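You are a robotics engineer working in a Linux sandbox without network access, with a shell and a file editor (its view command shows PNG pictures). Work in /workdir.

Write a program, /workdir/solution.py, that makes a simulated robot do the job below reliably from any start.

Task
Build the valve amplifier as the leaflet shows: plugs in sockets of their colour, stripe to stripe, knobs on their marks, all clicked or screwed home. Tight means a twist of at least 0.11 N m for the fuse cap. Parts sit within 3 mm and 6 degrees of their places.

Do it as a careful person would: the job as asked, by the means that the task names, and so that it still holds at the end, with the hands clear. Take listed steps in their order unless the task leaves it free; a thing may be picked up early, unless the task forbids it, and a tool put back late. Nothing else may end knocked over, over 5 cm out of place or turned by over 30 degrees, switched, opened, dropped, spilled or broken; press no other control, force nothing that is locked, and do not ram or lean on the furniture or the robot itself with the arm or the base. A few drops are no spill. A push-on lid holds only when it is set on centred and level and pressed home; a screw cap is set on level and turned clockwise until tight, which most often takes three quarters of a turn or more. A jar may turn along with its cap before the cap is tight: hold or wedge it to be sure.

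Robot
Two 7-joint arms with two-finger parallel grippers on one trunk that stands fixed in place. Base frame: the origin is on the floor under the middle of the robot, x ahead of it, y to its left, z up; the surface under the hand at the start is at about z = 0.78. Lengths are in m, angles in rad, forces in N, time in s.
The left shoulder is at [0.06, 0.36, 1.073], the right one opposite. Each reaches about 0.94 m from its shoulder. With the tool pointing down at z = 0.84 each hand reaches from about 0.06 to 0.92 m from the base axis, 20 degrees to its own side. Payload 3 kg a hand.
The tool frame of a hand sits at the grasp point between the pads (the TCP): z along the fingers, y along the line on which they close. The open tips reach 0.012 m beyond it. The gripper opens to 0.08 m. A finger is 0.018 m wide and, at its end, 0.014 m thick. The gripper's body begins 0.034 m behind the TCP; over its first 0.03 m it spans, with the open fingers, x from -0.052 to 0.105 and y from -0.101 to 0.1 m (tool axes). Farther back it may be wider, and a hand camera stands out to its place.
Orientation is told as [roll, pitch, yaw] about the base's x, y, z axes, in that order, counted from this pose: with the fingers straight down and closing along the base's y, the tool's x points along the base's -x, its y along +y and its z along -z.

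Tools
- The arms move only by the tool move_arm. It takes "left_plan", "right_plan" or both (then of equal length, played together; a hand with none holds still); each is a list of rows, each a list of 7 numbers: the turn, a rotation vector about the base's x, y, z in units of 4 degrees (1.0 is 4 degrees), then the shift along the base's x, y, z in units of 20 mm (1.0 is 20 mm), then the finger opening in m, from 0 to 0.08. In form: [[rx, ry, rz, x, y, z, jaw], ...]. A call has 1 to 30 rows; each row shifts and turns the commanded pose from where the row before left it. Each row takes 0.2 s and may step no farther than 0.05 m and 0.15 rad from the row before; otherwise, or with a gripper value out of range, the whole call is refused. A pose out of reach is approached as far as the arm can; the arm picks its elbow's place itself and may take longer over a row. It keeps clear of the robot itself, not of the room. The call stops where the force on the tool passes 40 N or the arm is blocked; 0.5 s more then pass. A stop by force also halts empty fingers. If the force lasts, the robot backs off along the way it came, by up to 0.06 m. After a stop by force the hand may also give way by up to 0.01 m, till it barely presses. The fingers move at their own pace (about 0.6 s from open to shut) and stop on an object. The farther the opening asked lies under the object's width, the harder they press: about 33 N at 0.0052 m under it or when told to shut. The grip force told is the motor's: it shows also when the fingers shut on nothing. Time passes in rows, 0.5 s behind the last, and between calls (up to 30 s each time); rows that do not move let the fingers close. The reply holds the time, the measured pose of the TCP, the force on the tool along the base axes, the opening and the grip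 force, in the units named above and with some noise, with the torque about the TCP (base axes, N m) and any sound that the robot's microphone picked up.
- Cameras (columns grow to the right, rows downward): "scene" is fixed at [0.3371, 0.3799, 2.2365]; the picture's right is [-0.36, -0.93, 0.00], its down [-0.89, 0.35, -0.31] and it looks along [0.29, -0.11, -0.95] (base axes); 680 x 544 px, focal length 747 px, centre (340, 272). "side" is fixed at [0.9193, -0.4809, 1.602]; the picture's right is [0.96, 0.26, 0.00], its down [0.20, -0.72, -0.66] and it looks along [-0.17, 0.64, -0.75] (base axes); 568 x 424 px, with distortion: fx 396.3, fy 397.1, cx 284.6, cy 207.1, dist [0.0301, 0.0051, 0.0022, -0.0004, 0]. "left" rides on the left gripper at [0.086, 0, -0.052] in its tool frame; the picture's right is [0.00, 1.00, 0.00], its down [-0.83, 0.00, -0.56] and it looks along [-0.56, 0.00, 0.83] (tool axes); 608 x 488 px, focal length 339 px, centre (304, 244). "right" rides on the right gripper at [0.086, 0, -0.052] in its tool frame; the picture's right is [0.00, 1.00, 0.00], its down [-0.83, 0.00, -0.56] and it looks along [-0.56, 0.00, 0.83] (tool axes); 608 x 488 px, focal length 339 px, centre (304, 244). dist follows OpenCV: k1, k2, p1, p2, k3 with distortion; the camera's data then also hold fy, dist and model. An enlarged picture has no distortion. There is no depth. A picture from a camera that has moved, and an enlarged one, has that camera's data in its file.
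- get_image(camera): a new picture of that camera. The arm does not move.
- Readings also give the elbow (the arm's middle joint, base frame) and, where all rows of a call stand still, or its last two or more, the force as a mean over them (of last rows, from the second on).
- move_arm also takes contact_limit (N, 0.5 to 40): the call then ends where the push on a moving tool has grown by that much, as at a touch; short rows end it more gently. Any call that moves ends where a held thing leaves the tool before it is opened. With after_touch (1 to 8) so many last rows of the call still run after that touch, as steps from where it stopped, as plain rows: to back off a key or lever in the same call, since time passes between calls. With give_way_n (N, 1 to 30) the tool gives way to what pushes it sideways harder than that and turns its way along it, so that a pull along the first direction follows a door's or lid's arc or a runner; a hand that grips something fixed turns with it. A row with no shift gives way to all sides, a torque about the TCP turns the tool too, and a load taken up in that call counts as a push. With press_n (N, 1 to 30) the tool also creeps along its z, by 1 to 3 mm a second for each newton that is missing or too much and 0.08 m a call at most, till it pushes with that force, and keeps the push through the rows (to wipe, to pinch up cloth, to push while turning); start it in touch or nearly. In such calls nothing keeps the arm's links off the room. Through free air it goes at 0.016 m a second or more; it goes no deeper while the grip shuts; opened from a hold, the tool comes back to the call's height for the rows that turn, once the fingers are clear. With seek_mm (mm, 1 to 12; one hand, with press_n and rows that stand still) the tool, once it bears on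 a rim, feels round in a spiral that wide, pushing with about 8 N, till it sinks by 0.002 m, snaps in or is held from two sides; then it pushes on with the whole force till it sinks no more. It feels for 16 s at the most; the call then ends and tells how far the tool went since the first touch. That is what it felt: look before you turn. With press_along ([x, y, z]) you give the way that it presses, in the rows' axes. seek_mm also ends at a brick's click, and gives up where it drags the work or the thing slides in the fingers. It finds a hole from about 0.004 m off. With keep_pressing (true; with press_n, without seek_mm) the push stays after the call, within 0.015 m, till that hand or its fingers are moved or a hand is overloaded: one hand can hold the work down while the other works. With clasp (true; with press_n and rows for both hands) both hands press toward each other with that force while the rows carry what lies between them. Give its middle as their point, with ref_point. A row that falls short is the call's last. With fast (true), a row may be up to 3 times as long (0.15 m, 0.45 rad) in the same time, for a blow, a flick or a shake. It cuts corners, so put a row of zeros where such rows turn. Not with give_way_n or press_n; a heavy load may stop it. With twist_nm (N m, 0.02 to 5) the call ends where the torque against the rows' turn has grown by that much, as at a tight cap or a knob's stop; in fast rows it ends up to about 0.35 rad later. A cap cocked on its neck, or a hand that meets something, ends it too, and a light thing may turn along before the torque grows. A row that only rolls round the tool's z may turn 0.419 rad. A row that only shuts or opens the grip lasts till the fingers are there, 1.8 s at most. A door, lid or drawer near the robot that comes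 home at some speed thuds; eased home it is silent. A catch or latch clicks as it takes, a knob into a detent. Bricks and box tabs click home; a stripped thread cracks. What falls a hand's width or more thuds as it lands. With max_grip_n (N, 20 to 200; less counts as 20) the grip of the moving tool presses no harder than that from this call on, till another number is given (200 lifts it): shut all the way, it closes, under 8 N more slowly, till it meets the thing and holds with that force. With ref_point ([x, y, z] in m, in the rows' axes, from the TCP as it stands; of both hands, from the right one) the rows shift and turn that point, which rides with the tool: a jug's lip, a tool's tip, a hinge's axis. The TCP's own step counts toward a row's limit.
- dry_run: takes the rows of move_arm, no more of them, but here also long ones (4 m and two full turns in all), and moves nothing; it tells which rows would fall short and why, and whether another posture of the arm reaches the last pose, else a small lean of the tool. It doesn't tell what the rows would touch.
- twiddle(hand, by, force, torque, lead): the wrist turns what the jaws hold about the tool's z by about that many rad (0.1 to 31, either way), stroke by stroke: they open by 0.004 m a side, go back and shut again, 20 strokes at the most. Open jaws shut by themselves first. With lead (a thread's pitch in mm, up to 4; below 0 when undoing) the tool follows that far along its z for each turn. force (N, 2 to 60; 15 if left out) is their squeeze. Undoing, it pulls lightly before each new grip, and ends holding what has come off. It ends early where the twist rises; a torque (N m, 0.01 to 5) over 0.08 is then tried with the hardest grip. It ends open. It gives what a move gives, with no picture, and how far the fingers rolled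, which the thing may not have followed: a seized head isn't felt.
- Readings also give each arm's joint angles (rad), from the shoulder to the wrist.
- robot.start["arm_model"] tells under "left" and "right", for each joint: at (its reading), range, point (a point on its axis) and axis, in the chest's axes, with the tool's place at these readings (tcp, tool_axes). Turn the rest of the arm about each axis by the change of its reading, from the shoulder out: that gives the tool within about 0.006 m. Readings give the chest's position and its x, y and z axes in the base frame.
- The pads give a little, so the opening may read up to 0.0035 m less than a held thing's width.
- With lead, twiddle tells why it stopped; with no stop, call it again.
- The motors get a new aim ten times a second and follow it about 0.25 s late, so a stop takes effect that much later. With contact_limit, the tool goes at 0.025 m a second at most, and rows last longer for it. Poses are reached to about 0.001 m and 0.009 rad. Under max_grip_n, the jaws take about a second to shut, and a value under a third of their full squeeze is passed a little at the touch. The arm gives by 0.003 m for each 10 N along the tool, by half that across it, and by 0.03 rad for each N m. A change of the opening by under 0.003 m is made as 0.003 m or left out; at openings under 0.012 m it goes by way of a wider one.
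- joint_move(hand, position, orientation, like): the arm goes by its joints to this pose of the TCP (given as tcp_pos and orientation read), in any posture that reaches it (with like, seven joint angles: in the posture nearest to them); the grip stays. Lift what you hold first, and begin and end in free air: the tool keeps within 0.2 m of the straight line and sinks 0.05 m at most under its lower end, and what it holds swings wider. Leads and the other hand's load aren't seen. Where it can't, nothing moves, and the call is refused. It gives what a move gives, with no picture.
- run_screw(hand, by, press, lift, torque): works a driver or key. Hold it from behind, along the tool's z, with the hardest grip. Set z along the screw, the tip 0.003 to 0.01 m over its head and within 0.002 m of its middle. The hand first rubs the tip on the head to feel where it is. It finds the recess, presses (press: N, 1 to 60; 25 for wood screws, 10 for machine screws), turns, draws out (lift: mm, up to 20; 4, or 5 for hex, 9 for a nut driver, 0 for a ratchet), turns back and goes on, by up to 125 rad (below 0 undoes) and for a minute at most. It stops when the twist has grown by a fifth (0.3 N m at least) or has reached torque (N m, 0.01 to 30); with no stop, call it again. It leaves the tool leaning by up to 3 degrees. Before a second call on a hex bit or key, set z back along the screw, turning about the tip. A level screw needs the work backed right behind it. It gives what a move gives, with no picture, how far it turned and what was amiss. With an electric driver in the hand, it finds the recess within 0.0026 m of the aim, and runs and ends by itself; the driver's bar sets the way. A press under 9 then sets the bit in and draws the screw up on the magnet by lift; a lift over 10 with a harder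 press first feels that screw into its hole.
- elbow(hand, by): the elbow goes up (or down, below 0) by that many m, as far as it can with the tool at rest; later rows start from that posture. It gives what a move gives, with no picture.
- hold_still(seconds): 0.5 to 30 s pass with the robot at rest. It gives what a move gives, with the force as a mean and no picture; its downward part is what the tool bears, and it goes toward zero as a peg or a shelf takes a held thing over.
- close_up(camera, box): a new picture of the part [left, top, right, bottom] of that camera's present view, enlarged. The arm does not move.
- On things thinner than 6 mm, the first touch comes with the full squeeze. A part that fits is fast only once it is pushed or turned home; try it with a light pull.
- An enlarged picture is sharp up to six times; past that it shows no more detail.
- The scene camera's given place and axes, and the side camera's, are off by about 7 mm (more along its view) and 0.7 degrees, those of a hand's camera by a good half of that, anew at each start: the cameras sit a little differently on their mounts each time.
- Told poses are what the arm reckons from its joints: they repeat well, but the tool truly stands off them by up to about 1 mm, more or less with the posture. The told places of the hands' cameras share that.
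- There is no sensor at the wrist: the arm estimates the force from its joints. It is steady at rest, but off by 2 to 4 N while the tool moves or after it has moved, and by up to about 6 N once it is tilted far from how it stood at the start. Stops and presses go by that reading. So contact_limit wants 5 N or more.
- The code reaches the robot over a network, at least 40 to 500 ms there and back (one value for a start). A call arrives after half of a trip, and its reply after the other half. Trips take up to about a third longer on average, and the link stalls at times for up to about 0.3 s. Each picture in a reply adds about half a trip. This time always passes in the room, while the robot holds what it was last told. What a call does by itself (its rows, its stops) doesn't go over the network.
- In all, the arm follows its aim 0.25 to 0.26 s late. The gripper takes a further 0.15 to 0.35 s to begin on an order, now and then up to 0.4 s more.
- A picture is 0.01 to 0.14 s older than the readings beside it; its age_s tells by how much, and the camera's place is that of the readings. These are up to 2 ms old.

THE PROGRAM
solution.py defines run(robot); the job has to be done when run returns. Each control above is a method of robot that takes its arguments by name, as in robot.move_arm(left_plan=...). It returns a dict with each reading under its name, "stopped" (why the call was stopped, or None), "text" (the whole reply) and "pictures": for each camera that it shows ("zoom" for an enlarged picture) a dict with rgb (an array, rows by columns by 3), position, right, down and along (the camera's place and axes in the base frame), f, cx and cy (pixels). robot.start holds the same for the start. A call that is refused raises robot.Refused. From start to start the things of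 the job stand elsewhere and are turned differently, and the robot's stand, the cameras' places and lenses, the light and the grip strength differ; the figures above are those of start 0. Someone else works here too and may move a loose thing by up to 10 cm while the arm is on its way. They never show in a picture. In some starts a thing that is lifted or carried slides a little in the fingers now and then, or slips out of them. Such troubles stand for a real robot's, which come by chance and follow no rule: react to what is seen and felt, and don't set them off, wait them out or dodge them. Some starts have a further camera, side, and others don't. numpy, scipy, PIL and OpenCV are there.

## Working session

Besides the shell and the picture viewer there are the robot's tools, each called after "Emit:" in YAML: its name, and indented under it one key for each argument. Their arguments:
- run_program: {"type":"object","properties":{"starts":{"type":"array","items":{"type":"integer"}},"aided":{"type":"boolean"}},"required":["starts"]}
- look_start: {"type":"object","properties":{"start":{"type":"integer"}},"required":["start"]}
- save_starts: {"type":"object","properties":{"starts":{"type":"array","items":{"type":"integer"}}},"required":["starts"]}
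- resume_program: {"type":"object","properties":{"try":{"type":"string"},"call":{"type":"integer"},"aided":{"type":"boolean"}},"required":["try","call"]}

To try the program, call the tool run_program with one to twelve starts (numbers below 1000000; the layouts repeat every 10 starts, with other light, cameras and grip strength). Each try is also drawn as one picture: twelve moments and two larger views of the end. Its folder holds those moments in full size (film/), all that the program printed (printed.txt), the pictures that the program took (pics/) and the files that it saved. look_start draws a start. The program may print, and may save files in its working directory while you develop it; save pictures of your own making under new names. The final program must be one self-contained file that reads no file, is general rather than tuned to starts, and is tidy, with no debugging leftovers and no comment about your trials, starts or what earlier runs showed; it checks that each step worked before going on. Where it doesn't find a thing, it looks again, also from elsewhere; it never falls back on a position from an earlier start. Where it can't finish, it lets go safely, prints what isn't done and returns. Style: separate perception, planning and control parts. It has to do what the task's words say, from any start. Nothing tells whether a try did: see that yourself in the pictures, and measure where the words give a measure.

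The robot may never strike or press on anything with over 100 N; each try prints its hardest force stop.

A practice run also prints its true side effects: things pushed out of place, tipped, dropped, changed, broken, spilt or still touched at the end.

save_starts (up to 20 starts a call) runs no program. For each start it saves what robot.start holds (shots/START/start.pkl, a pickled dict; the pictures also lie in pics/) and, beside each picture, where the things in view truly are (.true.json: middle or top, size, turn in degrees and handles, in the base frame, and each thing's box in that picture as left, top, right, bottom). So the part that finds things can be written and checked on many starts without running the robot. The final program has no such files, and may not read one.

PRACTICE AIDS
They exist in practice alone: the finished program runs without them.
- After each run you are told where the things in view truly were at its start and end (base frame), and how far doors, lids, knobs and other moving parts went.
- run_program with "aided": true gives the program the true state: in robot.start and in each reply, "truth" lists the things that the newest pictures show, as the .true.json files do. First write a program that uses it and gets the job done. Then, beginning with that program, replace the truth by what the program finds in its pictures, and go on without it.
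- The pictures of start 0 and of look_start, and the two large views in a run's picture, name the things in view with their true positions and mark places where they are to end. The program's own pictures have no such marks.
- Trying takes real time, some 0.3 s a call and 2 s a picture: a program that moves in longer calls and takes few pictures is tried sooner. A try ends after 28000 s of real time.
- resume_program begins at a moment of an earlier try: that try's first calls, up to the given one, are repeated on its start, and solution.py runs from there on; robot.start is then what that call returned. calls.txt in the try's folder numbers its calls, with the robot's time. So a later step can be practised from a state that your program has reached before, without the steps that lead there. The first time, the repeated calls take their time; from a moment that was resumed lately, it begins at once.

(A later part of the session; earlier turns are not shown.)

```bash
cd /workdir && cat src/32_space.py src/34_plan.py
```

```text
def solid_points(solids, step):
    return np.concatenate([pose.apply(shape.surface(step)) for shape, pose in solids])


HAND_POINTS = np.concatenate([solid_points(HAND_SOLIDS[:1], 7 * MM), solid_points(HAND_SOLIDS[1:3], 21 * MM),
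                              solid_points(HAND_SOLIDS[3:6], 9 * MM), solid_points(HAND_SOLIDS[6:], 25 * MM)])
FOREARM_POINTS = solid_points([(rod(-120, 120, 52), Pose()), (rod(0, 300, 58), Pose(R=rot_y(np.pi / 2)))], 40 * MM)


@lru_cache(50)
def hand_points(opening):
    return np.concatenate([HAND_POINTS, solid_points(finger_solids(opening), 6.5 * MM)])


@cache
def skin(shape, step):
    return shape.surface(step)


def load_points(kind, grip):
    return grip.inverse().apply(skin(kind.shape, 10 * MM))


class Space:
    """The bench as a height map. What clears it can also be lifted straight up."""

    CELL = 1 * MM
    MARGINS = np.array([1, 3, 6, 11, 22]) * MM
    HEADROOM = np.array([1, 2.5, 3, 4, 20]) * MM
    LOW, HIGH = np.array([-0.30, -0.75]), np.array([0.45, 0.75])
    LAMP = Block((148, 450), (200, 460), (200, 600))    # the room round the lamp that hangs over a corner of the mat

    def __init__(self, chassis, parts, floor=0.0):
        self.frame = chassis.inverse()
        x, y = (np.arange(a, b, self.CELL) for a, b in zip(self.LOW, self.HIGH))
        on_mat = np.outer((x > MAT.low[0]) & (x < MAT.high[0]), (y > MAT.low[1]) & (y < MAT.high[1]))
        heights = np.where(on_mat, MAT.top, MAT.bottom) + floor
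        # The leaflet and the appliances behind the mat lean away from it.
        behind = np.maximum(x - MAT.high[0] - 10 * MM, 0)[:, None]
        leaflet = np.where(behind > 0, MAT.top + 50 * MM + 1.8 * behind, -1)
        heights = np.maximum(heights, np.where(abs(y) < 0.225, leaflet, MAT.bottom + 1.6 * behind - 15 * MM))
        self.heights = heights.astype(np.float32)
        for shape, place in CHASSIS_SOLIDS:
            self._add(shape, Pose(place))
        for part in parts:
            self._add(part.kind.shape, self.frame @ part.pose)
        self.heights = cv2.morphologyEx(self.heights, cv2.MORPH_CLOSE, np.ones((3, 3), np.uint8))
        self.grown = [self.heights]
        for extra in np.diff(self.MARGINS, prepend=0):
            size = 2 * round(extra / self.CELL) + 1
            self.grown.append(cv2.dilate(self.grown[-1], cv2.getStructuringElement(cv2.MORPH_ELLIPSE, (size, size))))
        del self.grown[0]

    def _cells(self, local):
        index = np.rint((local[..., :2] - self.LOW.astype(local.dtype)) / self.CELL).astype(np.int32)
        rows, columns = self.heights.shape
        return np.clip(index[..., 0], 0, rows - 1) * columns + np.clip(index[..., 1], 0, columns - 1)

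    def _add(self, shape, pose):
        points = pose.apply(skin(shape, self.CELL))
        np.maximum.at(self.heights.ravel(), self._cells(points), points[:, 2].astype(np.float32))

    def gaps(self, poses, points, levels=slice(None)):
        """For each margin and each pose, the least height of the points over the bench."""
        local = self.frame @ poses
        points = points.astype(np.float32)
        gaps = [np.zeros((len(self.grown[levels]), 0))]
        for first in range(0, len(local), 400):
            some = local[first:first + 400]
            world = points @ np.swapaxes(some.R, 1, 2).astype(np.float32) + some.p[:, None].astype(np.float32)
            cells = self._cells(world)
            gaps.append([(world[..., 2] - heights.ravel()[cells]).min(axis=1) for heights in self.grown[levels]])
        return np.concatenate(gaps, axis=1)

    def room(self, poses, points):
        """1 where the points have plenty of room at a pose, down to 0 where they barely clear, else -1."""
        room = np.full(len(poses), -1.0)
        some = self.gaps(poses, points[::11], slice(0, 1))[0] > self.HEADROOM[0]
        grades = np.clip(self.gaps(poses[some], points, slice(0, 4)) / self.HEADROOM[:4, None], 0, 1)
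        room[some] = np.where(grades[0] >= 1, 0.05 + np.array([0.45, 0.3, 0.2]) @ grades[1:], -1.0)
        return room

    def lift(self, poses, points):
        """How far each pose has to rise for the points to be safe in fast travel."""
        return np.maximum(self.HEADROOM[-1] - self.gaps(poses, points, slice(-1, None))[0], 0)

    def passable(self, poses, points):
        """Whether the points keep about half of that room at all the poses."""
        return self.gaps(poses, points, slice(-2, -1)).min() > self.HEADROOM[-1] / 2

    def at_lamp(self, tools):
        return self.LAMP.holds((self.frame @ tools).apply(HAND_POINTS[::9])).any(axis=-1)

    def covers(self, part):
        """Whether something lies over a part, so that it cannot be lifted."""
        points = part.pose.apply(core_points(part.kind.shape))
        points = self.frame.apply(points[points[:, 2] > part.middle[2]])
        return np.any(self.heights.ravel()[self._cells(points)] > points[:, 2] + 6 * MM)

    def is_free(self, place, radius):
        """Whether a disc at this place would have nothing on it."""
        disc = np.multiply.outer(np.linspace(0, radius, 5), heading(np.arange(24) * 15 * DEG)).reshape(-1, 3)
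        return self.gaps(Pose().shifted([place]), disc, slice(2, 3))[0, 0] > -2 * MM

    def bare_spots(self, radius, wishes):
        """For each wished place the nearest other spot on the mat that has this much free room all round."""
        room = cv2.distanceTransform((abs(self.heights - MAT.top) < 1 * MM).astype(np.uint8), cv2.DIST_C, 3) * self.CELL
        cells = 5 * np.argwhere(room[::5, ::5] > radius)
        places = self.frame.inverse() @ Pose().shifted(np.insert(self.LOW + self.CELL * cells, 2, MAT.top, axis=1))
        costs, spots = -2 * np.minimum(room[tuple(cells.T)], radius + 30 * MM), []
        for wish in wishes:
            if np.isfinite(costs).any():
                spots.append(places[np.argmin(costs + level_distance(places.p, wish))])
                costs[level_distance(places.p, spots[-1].p) < 60 * MM] = np.inf
        return spots

    def in_sight(self, eyes, targets):
        """For an eye, or for each of several, which of the targets nothing hides."""
        eyes, targets = self.frame.apply(eyes), self.frame.apply(targets)
        toward = unit(eyes[..., None, :] - targets)
        points = targets[:, None] + toward[..., None, :] * np.arange(8, 160, 4)[:, None] * MM
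        return np.all(points[..., 2] > self.heights.ravel()[self._cells(points)], axis=-1)


def route(reach, space, start, goal, points):
    """Tool poses that rise, cross over everything and end straight over the goal, or None."""
    def leg(a, b):
        path = reach.between(a, b)
        needed = path.p[:, 2] + space.lift(path, points)
        arch = np.minimum(np.maximum.accumulate(needed), np.maximum.accumulate(needed[::-1])[::-1])
        return path.raised(arch - path.p[:, 2])

    def drawn_in(pose, by):
        pose = pose.raised(space.lift(Pose.stack([pose]), points)[0])
        return pose.shifted(by * unit((reach.shoulder - pose.p) * [1, 1, 0]))

    best, most = None, -np.inf
    for by in (0.0, 0.04, 0.1, -0.05):
        stops = [start, drawn_in(start, by), drawn_in(goal, by), goal] if by else [start, goal]
        path = Pose.stack([leg(a, b) for a, b in zip(stops, stops[1:])])
        posture = reach.posture(path)
        jerk = np.linalg.norm(np.diff(path.R, axis=0), axis=(1, 2)).max()
        if min(posture.ease[[0, -1]]) < -0.25:
            return None
        merit = min(posture.ease.min(), 0.1) - 10 * max(jerk - 0.25, 0) - 0.5 * space.at_lamp(path).any()
        if merit > most:
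            best, most = path, merit
        if most > min(posture.ease[0], posture.ease[-1], 0.1) - 0.05:
            break
    return best if most > -0.6 else None


class Bench:
    """What is known about the chassis, the parts and the stand rings."""

    def __init__(self, chassis):
        self.chassis, self.parts = chassis, []
        self.spaces = lru_cache(4)(Space)

    def space(self, *without, floor=0.0):
        return self.spaces(self.chassis, tuple(part for part in self.parts if part not in without), floor)

    def swap(self, old, new):
        self.parts = [part for part in self.parts if part is not old] + ([new] if new else [])
        return new

    def loose(self, *kinds):
        return [part for part in self.parts if part.seat is None and part.kind in kinds]

    def built(self):
        return [part for part in self.parts if part.seat is not None]

    def missing(self, kind):
        return len(kind.seats) - sum(part.kind is kind for part in self.parts)

    def free_seats(self, kind):
        taken = [part.seat for part in self.parts if part.kind is kind]
        return [seat for seat in range(len(kind.seats)) if seat not in taken]

    def seat_pose(self, kind, seat):
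        return self.chassis @ Pose(kind.seats[seat])

    def neighbours(self, part, gap):
        """The loose parts of the kit that come nearer to this one than the gap, the nearest first."""
        gaps = {other: gap_between(part, other) for other in self.loose(*LEAFLET) if other is not part}
        return sorted((other for other in gaps if gaps[other] < gap), key=gaps.get)


def gap_between(a, b):
    spines = [part.pose.apply(np.linspace(0, 2 * part.kind.middle, 9)) for part in (a, b)]
    return level_distance(spines[0][:, None], spines[1]).min() - a.kind.shape.radius - b.kind.shape.radius


@dataclass
class Move:
    """One hand takes a part and sets it down again."""
    part: Part
    hand: str
    grip: Pose              # the tool in the part's frame
    width: float
    goal: Pose
    cost: float
    seat: int = None
    ring: Part = None


def cheapest(moves):
    return min(filter(None, moves), key=lambda move: move.cost, default=None)


LEAST_GAP = 2.5 * MM        # between a part and each open finger


@cache
def gripping_points(width, gap=LEAST_GAP):
    """The hand, with the fingers both on a part and open."""
    return np.concatenate([hand_points(width + 2 * gap), solid_points(finger_solids(width)[:2], 6.5 * MM)])


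@cache
def grip_styles(kind):
    """Tool poses in a part's frame that pinch it along its y axis, the widths held, and their costs.

    There are two rows of costs: for a move to a resting place and for one to the seat.
    """
    # Columns: tilt, skew and slope of the tool in degrees; height, sideways shift and retreat of the pads in millimetres.
    rows = grid(range(-180, 180, 10 if kind.plug else 5), [0], [0], kind.grip_heights / MM, [0], [0, 2.5, 5, 7.5, 9.5])
    if kind is COVER:
        rows = np.vstack([rows, grid(range(-45, 46, 5), range(-24, 25, 8), range(-14, 15, 7), [40, 46, 51], range(-21, 22, 7), [0])])
    (tilt, skew, slope), (height, aside, retreat) = rows.T[:3] * DEG, rows.T[3:] * MM
    axes, askew = rot_z(skew) @ rot_x(slope) @ rot_y(tilt) @ TOOL_DOWN, np.hypot(skew, slope)
    grips = Pose(np.column_stack([aside, 0 * aside, height]) - (PAD_AHEAD + retreat)[:, None] * axes[..., 2], axes)
    points, rank = skin(kind.shape, 1 * MM), abs(height[:, None] - kind.grip_heights).argmin(axis=1)
    widths = np.array([np.ptp(points[abs(points[:, 2] - z) < 10 * MM, 0]) for z in kind.grip_heights])[rank]
    pinched = [grips.apply(7.5 * MM * UP) + side * (widths / 2 - 4 * MM)[:, None] * axes[..., 1] for side in (-1, 1)]
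    sound = [k for k in np.flatnonzero(kind.shape.holds(np.array(pinched)).all(axis=0))
             if not kind.shape.holds(grips[k].apply(HAND_POINTS), 4 * MM).any()]
    widths = np.minimum((widths + 18 * MM * np.sin(askew)) / np.cos(askew), FULL_OPENING - 2 * LEAST_GAP).round(3)
    costs = (0.06 * rank + 6 * askew + 0.015 * (retreat / MM) ** 2
             + 0.002 * (aside / MM) ** 2 + 0.006 * ((height - kind.grip_heights[rank]) / MM) ** 2)
    seating = tilt_cost(grips) + np.where((askew > 0) | (tilt != 0) & (kind.fastening == "screw"), np.inf, 0)
    return grips[sound], widths[sound], np.array([costs, costs + seating])[:, sound]


def tilt_cost(tools):
    tilt = np.pi - tools.lean
    return np.where(tilt < 72 * DEG, 0.25 * tilt + 0.5 * tilt ** 2, np.inf)


class Planner:
    """Chooses the next move: straight to a seat if it can, else by way of a resting place."""

    BETWEEN_ARMS = np.array([0.6, 0.0, 0.0])
    NEAR = 0.09             # a part within this distance may be in the hand's way
    DETOUR = 0.6            # the cost of setting a part down on the way

    def __init__(self, bench, reaches):
        self.bench, self.reaches = bench, reaches
        self.random, self.whim = np.random.default_rng(0), 0.0

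    def add_costs(self, costs, hand, space, widths, tools, budget):
        """Adds how awkward it is to hold a part with the tool at these poses. What passes the budget becomes infinite."""
        shape, reach = tools.p.shape[:-1], self.reaches[hand]
        costs, widths, tools = np.broadcast_to(costs, shape).flatten(), np.broadcast_to(widths, shape).ravel(), Pose.stack([tools])
        slope = abs(tools.R[:, 2, 1])
        costs += np.where(slope < 0.55, 2 * slope + tilt_cost(tools) + self.whim * self.random.random(len(costs)), np.inf)
        some = np.flatnonzero(costs < budget)
        if len(some):
            posture = reach.posture(tools[some])
            ease = np.minimum(posture.ease, reach.posture(tools[some].raised(0.08)).ease)
            clear = (ease > 0) & ~space.at_lamp(tools[some].raised(0.08))
            clear[clear] = space.gaps(posture.forearm[clear], FOREARM_POINTS, slice(-1, None))[0] > 10 * MM
            costs[some] += np.where(clear, 0.8 * (1 - ease), np.inf)
        for width in np.unique(widths):
            some = (costs < budget) & (widths == width)
            room = space.room(tools[some], gripping_points(width))
            costs[some] += np.where(room > 0, 1.2 * (1 - room), np.inf)
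        return np.where(costs < budget, costs, np.inf).reshape(shape)

    def moves(self, part, goals, space, seating=False):
        """For each goal a good move that brings the part there, or None. A goal may be turned about its axis."""
        kind, best = part.kind, [None] * len(goals)
        if not goals or space.covers(part):
            return best
        turns = np.arange(0, 360, 90 if kind is COVER else 10) * DEG
        picking = turns + (0 if part.standing or kind is COVER else bearing(part.pose.R[2]))
        askew = 1 - np.cos(kind.symmetry * (turns - picking[:, None]))
        askew = np.where(askew < 1e-3, 0, np.inf) if seating else 0.2 * askew * part.standing
        starts, ends = part.pose @ spins(picking), Pose.stack(goals)[:, None, None] @ spins(turns)
        styles, widths, costs = grip_styles(kind)
        costs = costs[int(seating)]
        bounds = costs + sum(tilt_cost(poses @ styles[:, None]).min(axis=1) for poses in (starts, ends[0]))
        order = np.argsort(bounds)
        for some, hand in itertools.product(np.split(order, np.arange(2, 30) ** 3), HANDS):
            budget = cheapest(best).cost + 0.3 if any(best) else 12
            some = some[bounds[some] < budget - 0.3]
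            if not len(some):
                continue
            at_start = self.add_costs(costs[some, None], hand, space, widths[some, None], starts @ styles[some, None], budget)
            useful = np.isfinite(at_start).any(axis=1)
            some, paired = some[useful], at_start[useful, :, None] + askew
            tools = ends @ styles[some, None]
            totals = self.add_costs(paired.min(axis=1), hand, space, widths[some, None], tools, budget)
            for goal, total in enumerate(totals):
                for style, turn in zip(*np.unravel_index(np.argsort(total, axis=None)[:3], total.shape) if total.size else ()):
                    if total[style, turn] < (best[goal].cost if best[goal] else np.inf):
                        grip = Pose(R=rot_z(picking[paired[style, :, turn].argmin()])) @ styles[some[style]]
                        move = Move(part, hand, grip, widths[some[style]], tools[goal, style, turn] @ grip.inverse(), total[style, turn])
                        best[goal] = move if self.can_carry(move, space) else best[goal]
        return best

    def can_carry(self, move, space):
        points = np.concatenate([hand_points(move.width)[::3], load_points(move.part.kind, move.grip)])
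        return route(self.reaches[move.hand], space, move.part.pose @ move.grip, move.goal @ move.grip, points) is not None

    def seating(self, part, space):
        seats = self.bench.free_seats(part.kind)[:1 if part.kind is KNOB else None]
        moves = self.moves(part, [self.bench.seat_pose(part.kind, seat) for seat in seats], space, seating=True)
        return cheapest(replace(move, seat=seat) for move, seat in zip(moves, seats) if move)

    def rests(self, part, space, standing, away_from=None):
        """Moves that stand a plug in a free ring, or that stand or lay a part on the bare mat."""
        kind, wishes = part.kind, [part.middle, self.BETWEEN_ARMS]
        if standing and kind.plug:
            rings = [ring for ring in self.bench.loose(RING) if space.is_free(ring.pose.p + RING_HEIGHT * UP, kind.shape.radius)]
            places = [(Pose(ring.pose.p + RING_HEIGHT * UP, self.bench.chassis.R), ring) for ring in rings]
        elif standing:
            places = [(spot, None) for spot in space.bare_spots(kind.width / 2 + 12 * MM, 4 * wishes)]
        else:
            places = [(spot @ lying_pose(kind, yaw * DEG), None)
                      for spot in space.bare_spots(kind.size + 6 * MM, wishes) for yaw in range(0, 360, 45)]
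        if away_from:
            places = [(goal, ring) for goal, ring in places if gap_between(replace(part, pose=goal), away_from) > self.NEAR]
        moves = self.moves(part, [goal for goal, _ in places], space)
        return sorted((replace(move, ring=ring) for move, (_, ring) in zip(moves, places) if move), key=lambda move: move.cost)

    def detour(self, part, space, standing, onward):
        """The best move to a resting place, counting the cost of going on from there."""
        options = [(move, onward(replace(part, pose=move.goal))) for move in self.rests(part, space, standing)[:8 if part.standing else 4]]
        return cheapest(replace(move, cost=move.cost + self.DETOUR + after.cost) for move, after in options if after)

    def advance(self, part, space):
        """The best move that brings a part nearer to its seat, or None."""
        def seating(rested):
            turns = (0, 90, 180, 270) if part.kind.mark and not (part.standing and part.marked) else (0,)
            options = (self.seating(replace(rested, pose=rested.pose @ Pose(R=rot_z(turn * DEG))), space) for turn in turns)
            return next(filter(None, options), None)

        def standing_up(rested):
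            return cheapest(self.rests(rested, space, True))

        mark_hidden = part.kind.mark and not part.marked and part.doubt <= MEASURED
        direct = seating(part) if part.standing and not mark_hidden else None
        if direct and direct.cost < 2 * self.DETOUR:
            return replace(direct, part=part)
        move = cheapest([direct, self.detour(part, space, True, seating)])
        if not move and not part.standing:
            move = self.detour(part, space, False, standing_up)
        if not move:
            move = cheapest(self.rests(part, space, True))
            move = move if move and (move.cost > 4 * self.DETOUR or not part.standing) else None
        return move and replace(move, part=part)

    def clear_away(self, other, part):
        space = self.bench.space(other)
        return cheapest(self.rests(other, space, True, part)) or cheapest(self.rests(other, space, False, part))

    def next_move(self, kind):
        """A move for a part of this kind, or for one that is in the way; None if there is none."""
        parts, move = self.bench.loose(kind), None
        for standing in (True, False):
            move = move or cheapest(self.advance(part, self.bench.space(part)) for part in parts if part.standing == standing)
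        pairs = [] if move else [(other, part) for part in parts for other in self.bench.neighbours(part, self.NEAR)]
        pairs.sort(key=lambda pair: self.advance(pair[1], self.bench.space(*pair)) is None)
        return move or next(filter(None, itertools.starmap(self.clear_away, pairs)), None)

    def opening(self, space, width, tool):
        """The widest useful opening for which the fingers have room."""
        gaps = [gap for gap in (9 * MM, 6 * MM, 4 * MM) if space.room(Pose.stack([tool]), gripping_points(width, gap))[0] >= 0.5]
        return min(width + 2 * max(gaps, default=LEAST_GAP), FULL_OPENING)

    def stroke(self, hand, space, kind, tool):
        """Where a clockwise stroke about the tool's axis should begin, and how far it may turn."""
        turns = np.arange(-40, 41, 2) * DEG
        tools = tool @ spins(turns)
        free = (space.room(tools, gripping_points(kind.width, 7 * MM)) >= 0.5) & (self.reaches[hand].posture(tools).ease > 0)
        stretches = ndimage.label(free | (abs(turns) < 3 * DEG))[0]
        first, last = np.flatnonzero(stretches == stretches[len(turns) // 2])[[0, -1]]
        spare = max(last - first - 18, 0) // 2
        return tools[first + spare], min(turns[last - spare] - turns[first + spare], 36 * DEG)
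```

```bash
cd /workdir && cat src/22_chassis.py src/26_search.py src/30_reach.py; cat dev/lib.py dev/an.py dev/show.py dev/tf.py dev/t_rec.py
```

```text
# ---- The chassis, which also serves to calibrate the cameras -------------------------

def spot_chassis(view):
    """A rough chassis pose from the pattern of its red and blue sockets, or None."""
    rgb = cv2.GaussianBlur(view.rgb.astype(np.float32), (0, 0), 1.0) + 6
    red = rgb[..., 0] > 2.8 * np.maximum(rgb[..., 1], rgb[..., 2])
    blue = (rgb[..., 2] > 1.8 * rgb[..., 0]) & (rgb[..., 2] > 1.25 * rgb[..., 1])
    height = TABLE_HEIGHT + MAT_THICKNESS + DECK_HEIGHT + SOCKET_HEIGHT
    found = []
    for mask in (red, blue):
        closed = cv2.morphologyEx(mask.astype(np.uint8), cv2.MORPH_CLOSE, np.ones((5, 5), np.uint8))
        found.append(np.array([view.at_height(middle, height) for middle, _ in blobs(closed, 25)]))
    reds, blues = found
    best, least = None, 20 * MM
    if len(reds) < 2 or len(blues) < 2:
        return None
    for a, b in itertools.permutations(reds, 2):
        pose = Pose((a + b) / 2, rot_z(bearing(a - b) - np.pi / 2)) @ Pose(-np.mean(DRIVER.seats, axis=0))
        misfit = sum(level_distance(seen, pose.apply(seat)).min()
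                     for kind, seen in ((DRIVER, reds), (CAPACITOR, blues)) for seat in kind.seats) / 2
        if misfit < least:
            best, least = pose, misfit
    return best


class Landmark:
    """A flat pattern on the chassis, drawn by a function of x and y."""

    STEP = 0.3 * MM

    def __init__(self, places, half, brightness, valid):
        self.places = [np.array(place) for place in places]
        self.half = half
        count = 2 * round(half / self.STEP) + 1
        x, y = np.meshgrid(*[(np.arange(4 * count) - (4 * count - 1) / 2) * self.STEP / 4] * 2, indexing="ij")
        drawing = cv2.resize(brightness(x, y).astype(np.float32), (count, count), interpolation=cv2.INTER_AREA)
        self.pattern = cv2.GaussianBlur(drawing, (0, 0), 1.2)
        self.mask = cv2.resize(valid(x, y).astype(np.float32), (count, count), interpolation=cv2.INTER_NEAREST)

    def match(self, view, brightness, frame, reach):
        """The pixel of the pattern that is expected at this frame, or None."""
        if not view.contains(frame.p, self.half / view.pixel_size(frame.p)):
            return None
        patch = view.patch(brightness, frame, self.half + reach, self.STEP)
        fit = np.nan_to_num(cv2.matchTemplate(patch, self.pattern, cv2.TM_CCOEFF_NORMED, mask=self.mask), 0, 0, 0, 0)
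        i, j = np.unravel_index(np.argmax(fit), fit.shape)
        if not (0.8 < fit[i, j] < 1.01 and 0 < min(i, j) and max(i, j) < len(fit) - 1):
            return None
        offset = np.array([i + peak_offset(*fit[i - 1:i + 2, j]), j + peak_offset(*fit[i, j - 1:j + 2])])
        return view.project(frame.p + frame.R[:, :2] @ (offset - (len(fit) - 1) / 2) * self.STEP)


def socket_face(x, y):
    keyhole = (np.hypot(x, y) < 4.4 * MM) | ((abs(y) < 1.7 * MM) & (x < 0) & (x > -7 * MM))
    pins = heading((np.arange(8) + 0.5) * np.pi / 4) * 9.5 * MM
    pinholes = np.any([np.hypot(x - px, y - py) < 1.3 * MM for px, py, _ in pins], axis=0)
    return 1.0 - keyhole - 0.85 * pinholes


SOCKET_FACES = Landmark(
    [seat for kind in (DRIVER, POWER, CAPACITOR) for seat in kind.seats], 14 * MM, socket_face,
    lambda x, y: (np.hypot(x, y) < 13.5 * MM) & ~((abs(y) < 3 * MM) & (x < -10 * MM)))
KNOB_MARKS = Landmark(
    [(-56.5 * MM, seat[1], 0.0) for seat in KNOB.seats], 6 * MM,
    lambda x, y: (abs(x) < 3.5 * MM) & (abs(y) < 0.8 * MM), lambda x, y: abs(y) < 3.5 * MM)


def sight_landmarks(view, chassis, reach, landmarks=(SOCKET_FACES, KNOB_MARKS)):
    """Pairs of a point in the chassis frame and the pixel where the view shows it."""
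    brightness = view.rgb.max(axis=2).astype(np.float32)
    pairs = [(place, mark.match(view, brightness, chassis @ Pose(place), reach))
             for mark in landmarks for place in mark.places]
    return [(place, pixel) for place, pixel in pairs if pixel is not None]


def calibrate(views, chassis, spread):
    """Fits a camera's mount error and the chassis pose to views of the chassis.

    spread holds the expected errors of the mount's shift and turn and of the chassis's.
    Returns the mount error, the chassis pose and the number of views that took part.
    """
    def placed(x):
        return Pose(chassis.p + x[6:9], rot_z(x[9]) @ chassis.R)

    def misfit(x):
        parts = [x / prior]
        for view, places, pixels in seen:
            scale = view.pixel_size(chassis.p) / (0.4 * MM)
            parts.append(((view.remount(x).project(placed(x).apply(places)) - pixels) * scale).ravel())
        return np.concatenate(parts)

    prior = np.repeat(spread, [3, 3, 3, 1])
    solution, seen = np.zeros(10), []
    for reach, landmarks in ((22 * MM, [SOCKET_FACES]), (4 * MM, [SOCKET_FACES, KNOB_MARKS])):
        pairs = [sight_landmarks(view.remount(solution), placed(solution), reach, landmarks) for view in views]
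        seen = [(view, *map(np.array, zip(*found))) for view, found in zip(views, pairs) if len(found) >= 3]
        solution = least_squares(misfit, solution, x_scale=prior).x
        solution = least_squares(misfit, solution, x_scale=prior, loss="soft_l1", f_scale=2.0).x
    return solution[:6], placed(solution), len(seen)


def deck_colour(views, chassis):
    """The colour that the grey deck has in these views, at a mean of 1."""
    points = chassis.apply(np.array([(x, y, 0) for x in (-100, -35, 30) for y in (-110, -36, 36, 110)]) * MM)
    colours = np.concatenate([view.sample(cv2.blur(view.rgb, (5, 5)), points[view.shows(points)]) for view in views])
    return np.median(colours / (colours.mean(axis=1, keepdims=True) + 1e-3), axis=0)


# ---- Searching the bench for parts by their colours ----------------------------------

LATTICE = np.array([2, 2, 4]) * MM


def probes(kind, pose):
    """For each of a part's materials, lattice points that should show it and others round them that should not."""
    reach = np.ceil((kind.size + 10 * MM) / LATTICE).astype(int)
    cells = grid(*[np.arange(-n, n + 1) for n in reach])
    points = (cells + np.rint(pose.apply(kind.middle) / LATTICE)) * LATTICE
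    points = np.random.default_rng(0).permutation(points)
    local = pose.inverse().apply(points)
    for material, solid in looks_of(kind, pose):
        inside = points[solid.holds(local, 0 if solid.hollow else -2 * MM)]
        half = max(3 * MM, pose.axis[2] * (solid.top - solid.bottom) / 2)
        level = abs(points[:, 2] - pose.apply(UP * (solid.bottom + solid.top) / 2)[2]) < half
        around = solid.holds(local[level], 8 * MM) & ~solid.holds(local[level], 3 * MM)
        yield material, inside[:40], points[level][around][:40]


def lying_pose(kind, yaw):
    """A part on its side, with its middle over the origin."""
    return Pose(kind.width / 2 * UP, rot_z(yaw) @ rot_y(np.pi / 2)) @ Pose(-kind.middle)


def resting_poses(kind):
    """Ways in which a part may rest, with its middle over the origin, on the mat (z = 0) or the table."""
    floors = (0.0, -MAT_THICKNESS)
    if kind is RING:
        return [Pose()]
    if kind is COVER:
        return [Pose(z * UP, rot_z(yaw)) for z in floors for yaw in np.arange(0, 180, 10) * DEG]
    standing = [Pose(z * UP) for z in ((RING_HEIGHT,) if kind.plug else floors)]
    yaws = np.arange(0, 360, 10) if kind.plug else np.arange(0, 180, 15) if kind is SHIELD else []
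    return standing + [lying_pose(kind, yaw * DEG).raised(z) for z in floors for yaw in yaws]


@cache
def templates(kind, standing):
    return [(pose, list(probes(kind, pose))) for pose in resting_poses(kind) if Part(kind, pose).standing == standing]


class ColourField:
    """How well, by all the views together, each lattice point over the bench shows each material."""

    LOW, HIGH = np.array([-0.30, -0.68]), np.array([0.28, 0.68])

    def __init__(self, views, chassis, known):
        self.frame = chassis.raised(MAT.top)
        self.shape = np.rint((self.HIGH - self.LOW) / LATTICE[:2]).astype(int)
        self.views = [(view, 1 - (view.fingers | view.covered(known, 1 * MM))) for view in views]
        self.layer, self.coverage = lru_cache(60)(self._layer), cache(self._coverage)
        self.images = lru_cache(3)(lambda material: [view.likeness(material) * free for view, free in self.views])

    def _gather(self, images, level):
        total = np.zeros(self.shape, np.float32)
        corner = self.frame.apply([*self.LOW, level * LATTICE[2]])
        for (view, _), image in zip(self.views, images):
            lens = np.array([[view.focal, 0, view.centre[0]], [0, view.focal, view.centre[1]], [0, 0, 1]])
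            plane = np.column_stack([self.frame.R[:, [1, 0]] * LATTICE[0], corner - view.camera.p])
            total += cv2.warpPerspective(image, lens @ view.camera.R.T @ plane, tuple(self.shape[::-1]),
                                         flags=cv2.INTER_LINEAR | cv2.WARP_INVERSE_MAP)
        return total

    def _coverage(self, level):
        return self._gather([255 * free for _, free in self.views], level)

    def _layer(self, material, level):
        return self._gather(self.images(material), level) / (self.coverage(level) + 50)

    def _mean(self, material, points, border):
        total = np.zeros(self.shape - 2 * border, np.float32)
        for i, j, level in np.rint(points / LATTICE).astype(int) + [border, border, 0]:
            total += self.layer(material, level)[i:i + total.shape[0], j:j + total.shape[1]]
        return total / len(points)

    def candidates(self, kind, standing, count):
        """The poses at which the colours suit this kind of part best."""
        border = int((kind.size + 12 * MM) / LATTICE[0]) + 1
        best = np.zeros(self.shape - 2 * border, np.float32)
        which = np.zeros(best.shape, int)
        for index, (_, groups) in enumerate(templates(kind, standing)):
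            score = colour_merit([[self._mean(material, some, border) for some in both] for material, *both in groups], 0.7)
            which[score > best] = index
            best = np.maximum(best, score)
        peaks = np.argwhere((best == ndimage.maximum_filter(best, 13)) & (best > 0.12))
        return [self.frame @ templates(kind, standing)[which[i, j]][0].shifted([*self.LOW, 0] + LATTICE * [i + border, j + border, 0])
                for i, j in sorted(peaks, key=lambda peak: -best[tuple(peak)])[:count]]


def best_views(views, kind, pose, count, space=None):
    """The views that show a part best, from sides that differ."""
    points = pose.apply(kind.shape.hull[::3])
    shares = {view: view.shows(points, space).mean() for view in views}
    directions = {view: unit(view.camera.p - pose.p) for view in views if shares[view] > 0.35}

    def worth(view):
        novelty = min([0.5] + [np.linalg.norm(directions[view] - directions[other]) for other in chosen])
        return shares[view] * (novelty + 0.1) * np.sqrt(directions[view][2]) / (view.pixel_size(pose.p) + 1 * MM)

    chosen = []
    while len(chosen) < min(count, len(directions)):
        chosen.append(max((view for view in directions if view not in chosen), key=worth))
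    return chosen


def overlap(a, b):
    """Whether two parts claim the same room."""
    def inside(one, other):
        core = one.kind.middle + np.multiply.outer([0.3, 0.7], one.kind.shape.hull - one.kind.middle).reshape(-1, 3)
        return other.kind.shape.holds((other.pose.inverse() @ one.pose).apply(core)).mean()

    if {a.kind.plug, b.kind.plug} == {True, False} and RING in (a.kind, b.kind):
        return False
    return max(inside(a, b), inside(b, a)) > 0.2


def find_parts(views, chassis, wanted, earlier, built, space):
    """What may be loose parts of the wanted kinds and numbers, the likeliest first. Earlier finds are tried too."""
    known = [(shape, chassis @ Pose(place)) for shape, place in CHASSIS_SOLIDS] + [(part.kind.shape, part.pose) for part in built]
    colours, found = ColourField(views, chassis, known), []
    for part in earlier:
        some = best_views(views, part.kind, part.pose, 4, space)
        if some:
            found.append(fit_part(part.kind, part.pose, some, freedom(2 * MM, 1 * MM, 0.02, 0.04), space))
    for kind, count in wanted.items():
        for standing in (True, False) if count else ():
            for pose in colours.candidates(kind, standing, count + 3):
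                flat = looks_of(kind, pose)[0][1].hollow
                spread = freedom(2.5 * MM if flat else 7 * MM, 1.5 * MM if standing else 5 * MM, 0.04 if standing else 0.1, 0.15)
                some = best_views(views, kind, pose, 4, space)
                if len(some) >= 2:
                    found.append(fit_likeliest(kind, pose, some, spread, space, rough=True))
    return sorted(found, key=credit, reverse=True)


def credit(part):
    """A small part also fits into a corner of a large one, and any pale patch is like a lying shield."""
    return part.score * (0.5 if part.kind.size < 18 * MM or part.kind is SHIELD and not part.standing else 1)


# ======================================================================================
# Planning
# ======================================================================================

@dataclass
class Posture:
    """How an arm stands, elbow up, at one or more tool poses."""
    roll: np.ndarray        # reading of the last joint
    forearm: Pose           # at the wrist, with z along the axis that it bends about and x toward the elbow
    ease: np.ndarray        # 1 where comfortable, below 0 where out of reach


class Reach:
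    """A quick model of what one arm can reach, taken from the robot's description of it."""

    def __init__(self, model, chest):
        points, axes = np.array(model["point"]), np.array(model["axis"])
        tool_axis = unit(np.array(model["tcp"]) - points[6])
        self.shoulder = np.array(chest) + points[0]
        self.upper = np.linalg.norm(points[3] - points[1])
        self.fore = np.linalg.norm(points[4] - points[3])
        self.crank = np.arccos(abs(axes[4] @ unit(points[4] - points[3])))
        self.offset = np.linalg.norm(np.cross(model["tcp"] - points[5], tool_axis))
        self.length = (model["tcp"] - points[5]) @ tool_axis
        self.sense = -np.sign(axes[6] @ tool_axis)
        self.roll_range = model["range"][6]
        self.model, self.chest = model, np.array(chest)

    def tool_at(self, joints):
        """The tool pose at one or more sets of joint angles."""
        tool = Pose(self.model["tcp"], np.transpose(self.model["tool_axes"]))
        for k in reversed(range(7)):
            turn = rotation(np.multiply.outer(joints[..., k] - self.model["at"][k], self.model["axis"][k]))
            tool = Pose(self.model["point"][k] - turn @ self.model["point"][k], turn) @ tool
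        return tool.shifted(self.chest)

    def joints_for(self, tool):
        """The joint angles at which the arm holds this pose with its elbow straight up."""
        def misfit(free):
            reached = self.tool_at(np.insert(free, 2, 0))
            return np.concatenate([4 * (reached.p - tool.p), rotation_vector(reached.R @ tool.R.T)])

        guess = [self.model["axis"][0][2] * bearing(tool.p - self.shoulder), 0.3, 1.8, 0, 1.2, self.posture(tool).roll]
        low, high = np.delete(self.model["range"], 2, axis=0).T
        return np.insert(least_squares(misfit, np.clip(guess, low + 0.01, high - 0.01), bounds=(low, high), xtol=1e-4).x, 2, 0)

    def posture(self, tool):
        flange = tool.p - self.length * tool.axis
        forearm = unit(unit((flange - self.shoulder) * [1, 1, 0]) - 0.4 * UP)
        outward = np.zeros_like(flange)
        for _ in range(8):
            previous = outward
            outward = unit(0.5 * previous + unit(forearm - dot(forearm, tool.axis)[..., None] * tool.axis))
            span = flange - self.offset * outward - self.shoulder
            distance = np.linalg.norm(span, axis=-1)
            cosine = (distance ** 2 + self.fore ** 2 - self.upper ** 2) / (2 * distance * self.fore)
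            slope = (np.arcsin(span[..., 2] / distance) - np.arccos(np.clip(cosine, -1, 1)))[..., None]
            radial = unit(span * [1, 1, 0])
            forearm = np.cos(slope - self.crank) * radial + np.sin(slope - self.crank) * UP
        hinge = unit(np.cross(outward, tool.axis))
        slack = self.upper + self.fore - distance
        bend = np.arccos(np.clip(dot(forearm, tool.axis), -1, 1))
        twist = np.arccos(np.clip(dot(hinge, np.cross(UP, radial)), -1, 1))
        low, high = self.roll_range
        middle = (low + high) / 2
        angle = np.arctan2(-dot(outward, tool.R[..., 1]), -dot(outward, tool.R[..., 0]))
        roll = middle + wrap(self.sense * angle - middle)
        ease = np.min([(slack - 3 * MM) / (30 * MM), (distance - 0.27) / 0.05, (bend - 0.3) / 0.25, (2.5 - bend) / 0.4,
                       (2.2 - twist) / 0.6, (roll - low - 0.12) / 0.25, (high - roll - 0.12) / 0.25,
                       (0.05 - np.linalg.norm(outward - previous, axis=-1)) / 0.02, np.ones_like(bend)], axis=0)
        return Posture(roll, Pose(self.shoulder + span, np.stack([-forearm, np.cross(forearm, hinge), hinge], axis=-1)), ease)

    def between(self, start, goal):
        """Evenly spaced tool poses from start to goal that keep the last joint inside its range."""
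        ends = Pose.stack([start, goal])
        tilts, rolls = swing(-UP, ends.axis), self.posture(ends).roll
        turn = np.linalg.norm(tilts[1] - tilts[0]) + abs(rolls[1] - rolls[0])
        count = int(max(np.linalg.norm(goal.p - start.p) / (8 * MM), turn / 0.04)) + 2
        path = Pose(np.linspace(start.p, goal.p, count), rotation(np.linspace(*tilts, count)) @ TOOL_DOWN)
        missing = np.linspace(*rolls, count) - self.posture(path).roll
        return Pose(path.p, path.R @ rot_z(-self.sense * missing))


import glob,sys,pickle,time,os
sys.path.insert(0,'/workdir/dev')
for _f in sorted(glob.glob('/workdir/src/*.py')):
    exec(compile(open(_f).read(),_f,'exec'))
from mont import mont
np.set_printoptions(precision=4,suppress=True,linewidth=200)
def mkview(d):
    if 'png' in d: d=dict(d,rgb=cv2.imdecode(d['png'],1))
    v=View(d,d.get("white",np.ones(3)),tool=d.get('tool') and Pose(*d['tool']),opening=d.get('opening')); return v
def dataset(k):
    d=pickle.load(open(glob.glob(f'/workdir/runs/00[89]_start{k}/data.pkl')[0],'rb'))
    return [mkview(v) for v in d['survey']],Pose(*d['chassis'][0]),d['truth']
STARTS=[0,1,2,3,4,5,6,7,8,9,10,14,17]
KINDS={k.name:k for k in LEAFLET}
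def tri(obs):
    A=np.zeros((3,3));b=np.zeros(3)
    for v,uv in obs:
        r=unit(v.rays(uv));M=np.eye(3)-np.outer(r,r);A+=M;b+=M@v.camera.p
    return np.linalg.solve(A,b)
def gam(rgb,g=0.5): return (255*(rgb/255.)**g).astype(np.uint8)[...,::-1].copy()
def draw(v,items,g=.6,crop=None,size=300):
    im=gam(v.rgb,g); off=np.zeros(2); k=1
    if crop is not None:
        c=v.project(crop[0]); r=crop[1]/v.pixel_size(crop[0]); k=size/2/r; off=c-r
        im=cv2.warpAffine(im,np.array([[k,0,-k*off[0]],[0,k,-k*off[1]]]),(size,size),flags=cv2.INTER_CUBIC)
    for kind,pose,*col in items:
        p,_=kind.shape.outline(pose.inverse().apply(v.camera.p),2*MM)
        p=pose.apply(p); sh=v.shows(p)
        for q in ((v.project(p)-off)*k)[sh]: cv2.circle(im,(int(q[0]*16),int(q[1]*16)),14,col[0] if col else (255,0,255),-1,cv2.LINE_AA,4)
    return im
def label(im,t): cv2.putText(im,t,(3,14),0,.45,(0,0,0),3); cv2.putText(im,t,(3,14),0,.45,(0,255,255),1); return im
def stream(f):
    with open(f,'rb') as h:
        while True:
            try: yield pickle.load(h)
            except (EOFError,pickle.UnpicklingError): return
def mkpart(t): return t and Part((KINDS|{RING.name:RING})[t[0]],Pose(t[1],t[2]),*t[3:])
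def terr(q,truth):
    T=[t for t in truth or [] if t['name']==q.kind.name and np.linalg.norm(q.middle-t['centre'])<.025]
    if not T: return ''
    t=min(T,key=lambda t:np.linalg.norm(q.middle-t['centre']))
    return 'ERR %s lean %.0f/%d%s'%(((q.middle-t['centre'])/MM).round(1),q.pose.lean/DEG,t['tilt'],' yaw %.1f'%(wrap(q.kind.symmetry*(q.pose.yaw-(t['yaw']+90)*DEG))/q.kind.symmetry/DEG) if q.kind.symmetry and q.standing else '')
def rspace(r,q):
    return Space(Pose(*r['chassis']),[p for p in map(mkpart,r['bench']) if not(p.kind is q.kind and np.linalg.norm(p.middle-q.middle)<.012)])
import sys,re,glob
# anomalies in logs
def nums(s): return [float(x) for x in re.findall(r'-?\d+\.?\d*',s)]
ctx=int(sys.argv[2]) if len(sys.argv)>2 else 1
lvl=int(sys.argv[3]) if len(sys.argv)>3 else 1
for f in sorted(glob.glob(f'/workdir/runs/{sys.argv[1]}/log.txt')):
    L=[re.sub(r' +',' ',l.rstrip()).replace('[ ','[') for l in open(f)]; show=set()
    print('#####',f.split('/')[-2],L[-1][:40],'moves',sum(' taken ' in l for l in L))
    for i,l in enumerate(L):
        if '>>>' in l or 'REFUSED' in l or 'Error' in l:
            show|=set(range(i-(ctx if 'built' not in l and 'Not done' not in l else 0),i+1))
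        elif ' ! ' in l and 'heard: snap' not in l and 'twiddle' not in l: show.add(i)
        elif lvl:
            if 'SEATED' in l and ' False' in l or 'missing [\'' in l or 'push False' in l: show.add(i)
            m=re.search(r'ERR \[(.*?)\] lean (\d+)/(\d+)( yaw (\S+))?',l)
            if m and 'REJECT' not in l:
                e=nums(m[1]); yaw=abs(float(m[5] or 0))*(' M ' in l or 'SEATED' in l)
                if (max(map(abs,e))>3.2 or abs(int(m[2])-int(m[3]))>3 or yaw>2.6) and (lvl>1 or 'SEATED' in l): show.add(i)
    for i in sorted(show):
        if i>=0: print(re.sub(r'^ ?\d+ \d+ ','',L[i])[:170])
from lib import *
# show.py run n n n ... : draw recorded views with prior (cyan) and fit (magenta)
run=sys.argv[1]; want=[int(x) for x in sys.argv[2:]]; ims=[]
for r in stream(f'/workdir/runs/{run}/rec.pkl'):
    if r['n'] in want:
        ps=[mkpart(t) for t in r['parts']]
        for d in r['views']:
            v=mkview(d)
            items=[(q.kind,q.pose,(255,255,0) if i==0 and r['what']!='survey' else (255,0,255)) for i,q in enumerate(ps) if q and (r['what']!='survey' or q.score>.33)]
            ims.append(label(draw(v,items,g=float(os.environ.get('G',.5))),'#%d %s %s'%(r['n'],r['what'],' '.join('%.2f'%q.score for q in ps[:2] if q))))
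            if os.environ.get('RAW'): ims.append(gam(v.rgb,float(os.environ.get('G',.5))))
    if r['n']>=max(want): break
cols=int(os.environ.get('C',min(len(ims),4 if len(ims)>6 else 3))); w=min(608,1600//cols); ims=[cv2.resize(i,(w,w*488//608),interpolation=cv2.INTER_AREA) for i in ims]
ims+=[0*ims[0]]*(-len(ims)%cols)
cv2.imwrite('/tmp/m.png',np.vstack([np.hstack(ims[i:i+cols]) for i in range(0,len(ims),cols)]))
from lib import *
run=sys.argv[1]; a,b=(int(x) for x in sys.argv[2:4]); p0=None
for i,(n,k,o) in enumerate(stream(f'/workdir/runs/{run}/trace.pkl')):
    hand=k.get('hand') or ('left' if 'left_plan' in k else 'right' if 'right_plan' in k else None)
    if a<=i<=b and hand:
        P=Pose(o[hand+'_tcp_pos'],Rotation.from_euler('xyz',o[hand+'_orientation']).as_matrix()); p0=p0 or [P]
        if p0[0] is P: print(hand,P.p,o[hand+'_orientation'])
        rows=np.array(k.get(hand+'_plan',[[0]*7]))
        print(i,n[:4],'cmd',(rows[:,3:6].sum(0)*20).round(1),'pos',((P.p-p0[0].p)/MM).round(1),(rotation_vector(P.R@p0[0].R.T)/DEG).round(1),'F',o[hand+'_ft_force'],'M',o[hand+'_moment'],o[hand+'_width'],*[l for l in o['text'].splitlines() if 'heard' in l])
from lib import *
pat,what,name=sys.argv[1:4]
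for f in sorted(glob.glob(f'/workdir/runs/{pat}/rec.pkl')):
  for r in stream(f):
    if r['what']==what and name in r['parts'][0][0]:
        q=mkpart(r['parts'][0]); vs=[mkview(d) for d in r['views']]
        if not vs: continue
        if what=='examine': o=measure(q,vs,rspace(r,q))
        elif what=='held': o=measure_held(q,vs[0])
        else:
            sp=rspace(r,q); p,s=fit_outline(q.kind,q.pose,vs,freedom(1*MM,.3*MM,.005,.02),sp); o=Part(q.kind,p,s)
        print(f.split('/')[-2],r['n'],q.kind.name[:9],'s%.2f'%o.score,'M' if o.marked else '',terr(o,r['truth']))
```

```bash
cd /workdir/dev && sed -n 1,30p ../runs/018_start0/log.txt | cut -c1-200; python tf.py 018_start0 86 112 | cut -c1-200
```

```text
  24    26 c17 calib left [ 4.3  4.5  0.4 -3.6  1.2  3.6] [0.7336 0.1896 0.8334] 0.0011 [1.07 1.04 0.88]
  50    58 c34 calib right [ 5.1  0.5 -1.1  1.1  2.6 -2.8] [0.7336 0.1896 0.8334] 0.0011 [1.08 1.03 0.89]
 104   105 c67 search #1 16 63 17s
 104   105 c67 surveyed: missing [] rings 9
 109   105 c67 plan 5s transformer cover [ 0.764 -0.13   0.813] right -> mat tilt 1/0 cost 1.2 grip [ 0.  0. 43.]
 127   134 c72 examine #2 2 OK from s0.58 transformer cover [ 0.763 -0.13   0.813] s0.76 ERR [-0.6 -0.5 -1.3] lean 0/0 yaw 0.3
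 131   134 c72 plan 4s transformer cover [ 0.763 -0.13   0.813] right -> mat tilt 0/0 cost 1.2 grip [ 0.  0. 43.]
 136   141 c74   confirm #3 True d0.4/-0.1 s0.71  transformer cover ERR [-0.6 -0.5 -1.3] lean 0/0 yaw 0.3
 140   147 c77   lower False [-0.  -0.3  0.9] [-0.1 -0.2  0. ] [ 1.  -1.5  2.3] 0.075
 142   148 c78   taken 0.054 0.057 32.4
 148   152 c80   held #4 s0.48/0.48 d [ 0.4  0.  -0.4] [-0.   0.3  0.2]  ERR [-0.8 -0.1 -0.5] lean 0/0 yaw 0.2 prior ERR [-1.3 -0.2 -0.1] lean 0/0 yaw 0.1
 155   158 c82   lower True [ 1.2 -0.5 -0.2] [-0.1  0.   0.2] [1.7 0.2 1.6] 0.054
 162   162 c85 plan 3s transformer cover [ 0.575 -0.001  0.813] left -> 0 tilt 0/0 cost 0.6 grip [ 0.  0. 43.]
 175   179 c92 examine #5 3 OK from s0.00 transformer cover [ 0.576 -0.002  0.813] s0.42 ERR [-0.1  0.4 -1.2] lean 0/0 yaw 0.2
 178   179 c92 plan 3s transformer cover [ 0.576 -0.002  0.813] left -> 0 tilt 0/0 cost 0.6 grip [ 0.  0. 43.]
 182   184 c94   confirm #6 True d0.4/0.0 s0.61  transformer cover ERR [-0.1  0.4 -1.2] lean 0/0 yaw 0.2
 186   190 c97   lower False [ 0.1  0.1 -0.5] [ 0.  -0.2  0.1] [-0.7  0.5 -0.8] 0.075
 188   191 c98   taken 0.0538 0.057 33.1
 200   198 c100   held #7 s0.67/0.67 d [0.2 0.  0. ] [-0.1 -0.7  0.3]  ERR [-0.1 -0.4 -1. ] lean 1/0 yaw 0.3 prior ERR [ 0.  -0.4 -1. ] lean 0/0 yaw 0.0
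 210   205 c103   lower True [ 0.7 -0.3 -0.9] [ 0.1 -0.   0.2] [-1.7 -0.1  0.1] 0.0538
 219   209 c107   SEATED #8 False d0.9/-0.1 s0.16  transformer cover 
 227   217 c112 examine #9 2 OK from s0.00 transformer cover [0.805 0.19  0.858] s0.59 ERR [-0.9  0.4 -1.5] lean 0/0 yaw 0.3
 229   217 c112 plan 3s transformer cover [ 0.923 -0.095  0.813] right -> mat tilt 40/40 cost 3.2 grip [ 0. 16. 43.]
 240   229 c117 examine #10 2 OK from s0.64 transformer cover [ 0.923 -0.095  0.813] s0.72 ERR [-1.4 -0.4 -0.7] lean 0/0 yaw 0.1
 242   229 c117 plan 3s transformer cover [ 0.923 -0.095  0.813] right -> mat tilt 45/45 cost 3.1 grip [ 0.  9. 42.]
 250   237 c119   confirm #11 True d1.0/0.1 s0.75  transformer cover ERR [-1.4 -0.4 -0.7] lean 0/0 yaw 0.1
 254   242 c121   lower False [-0.3  0.2  0.3] [0.1 0.1 0.2] [ 1.8 -1.7  2.9] 0.075
 256   244 c122   taken 0.058 0.057 33.2
 273   254 c125   held #12 s0.59/0.60 d [ 0.   0.5 -0.9] [-0.2 -0.1  0. ]  ERR [-0.5  0.  -1.4] lean 0/0 yaw 0.2 prior ERR [-0.5 -0.6 -0.4] lean 0/0 yaw 0.2
 277   257 c127   lower True [ 0.1 -0.2 -0.6] [-0.1  0.   0.2] [1.7 1.8 1.9] 0.058
right [ 0.5284 -0.6863  1.0731] [-0.002, -0.003, -0.609]
86 join cmd [0 0 0] pos [0. 0. 0.] [0. 0. 0.] F [1.3, 0.3, 1.7] M [0.16, 0.28, -0.15] 0.075
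87 join cmd [0 0 0] pos [  51.5  681.  -174.4] [  0.5   0.1 -10.3] F [-0.5, 0.5, 0.1] M [-0.03, 0.08, 0.15] 0.08
89 join cmd [0 0 0] pos [  56.5  695.4 -176. ] [-15.7  -1.4 -99.4] F [-1.9, -1.3, -1.5] M [0.21, 0.02, 0.12] 0.08
91 join cmd [0 0 0] pos [  53.4  678.2 -151.1] [ 31.4 -26.5 165.2] F [0.9, 1.1, -1.6] M [-0.05, 0.24, 0.29] 0.08
93 join cmd [0 0 0] pos [  47.8  684.7 -202.4] [   0.2    0.  -144.5] F [-0.7, -1.3, 0.0] M [0.21, -0.01, 0.11] 0.08
95 move cmd [0. 0. 0.] pos [  47.7  684.7 -202.4] [   0.3    0.2 -144.7] F [-0.8, -1.3, 0.1] M [0.21, -0.02, 0.11] 0.075
96 move cmd [ -0.1   0.  -16.2] pos [  47.8  684.9 -218.3] [  -0.2   -0.3 -145.2] F [-0.9, 1.9, -0.2] M [-0.14, -0.11, 0.3] 0.075
97 move cmd [ -0.1  -0.1 -24.4] pos [  47.6  684.8 -243.4] [   0.4   -0.3 -144.7] F [-0.7, 0.5, -0.8] M [-0.1, -0.07, 0.27] 0.075
98 move cmd [0. 0. 0.] pos [  47.7  684.9 -243.2] [   0.3   -0.4 -144.7] F [-0.5, 0.1, -0.7] M [-0.09, -0.06, 0.22] 0.0538
99 move cmd [229.9 191.3 114.6] pos [ 277.6  875.9 -128.7] [ 0.2  0.1 34.9] F [-0.2, -0.5, -1.7] M [0.06, -0.02, 0.07] 0.0538
101 move cmd [ 0.1 -0.1 -9.7] pos [ 277.6  876.1 -138.2] [ 0.4  0.5 34.8] F [-1.2, -0.1, -1.0] M [0.17, -0.1, 0.22] 0.0538
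102 move cmd [ 0.  -0.1 -7.1] pos [ 277.4  875.7 -145.6] [ 0.7  0.9 34.8] F [-2.0, 1.0, -0.4] M [-0.06, -0.19, 0.22] 0.0538
103 move cmd [  0.1   0.1 -62.9] pos [ 278.1  875.6 -197.2] [ 0.5  0.7 34.9] F [-1.7, -0.1, 0.1] M [0.07, -0.17, 0.19] 0.0538
104 move cmd [ 0.7 -0.3  0. ] pos [ 278.1  875.6 -197.2] [ 0.5  0.7 34.8] F [-2.6, 0.4, 0.3] M [0.06, -0.16, 0.23] 0.0538
105 move cmd [0. 0. 0.] pos [ 277.3  867.6 -197.2] [ 0.4  0.5 35. ] F [-0.3, -10.8, -0.9] M [-0.14, -0.02, 0.31] 0.073
106 move cmd [ 0.   0.  41.5] pos [ 278.1  874.8 -156.4] [ 0.6  0.7 34.8] F [-2.0, 0.8, -1.3] M [-0.05, -0.06, 0.03] 0.0748
108 move cmd [0. 0. 0.] pos [ 278.6  875.8 -156.5] [ 0.6  0.7 34.9] F [-2.1, 0.3, -0.7] M [-0.05, -0.09, 0.09] 0.0798
109 join cmd [0 0 0] pos [ 293.1  871.9 -105.9] [ -5.7 -12.6  19.9] F [-0.5, -0.2, -0.7] M [0.1, -0.21, 0.11] 0.0798
111 join cmd [0 0 0] pos [ 259.9  846.8 -135.5] [  6.8 -30.5  92.9] F [0.3, 1.1, -0.4] M [-0.01, -0.11, 0.32] 0.0798
```

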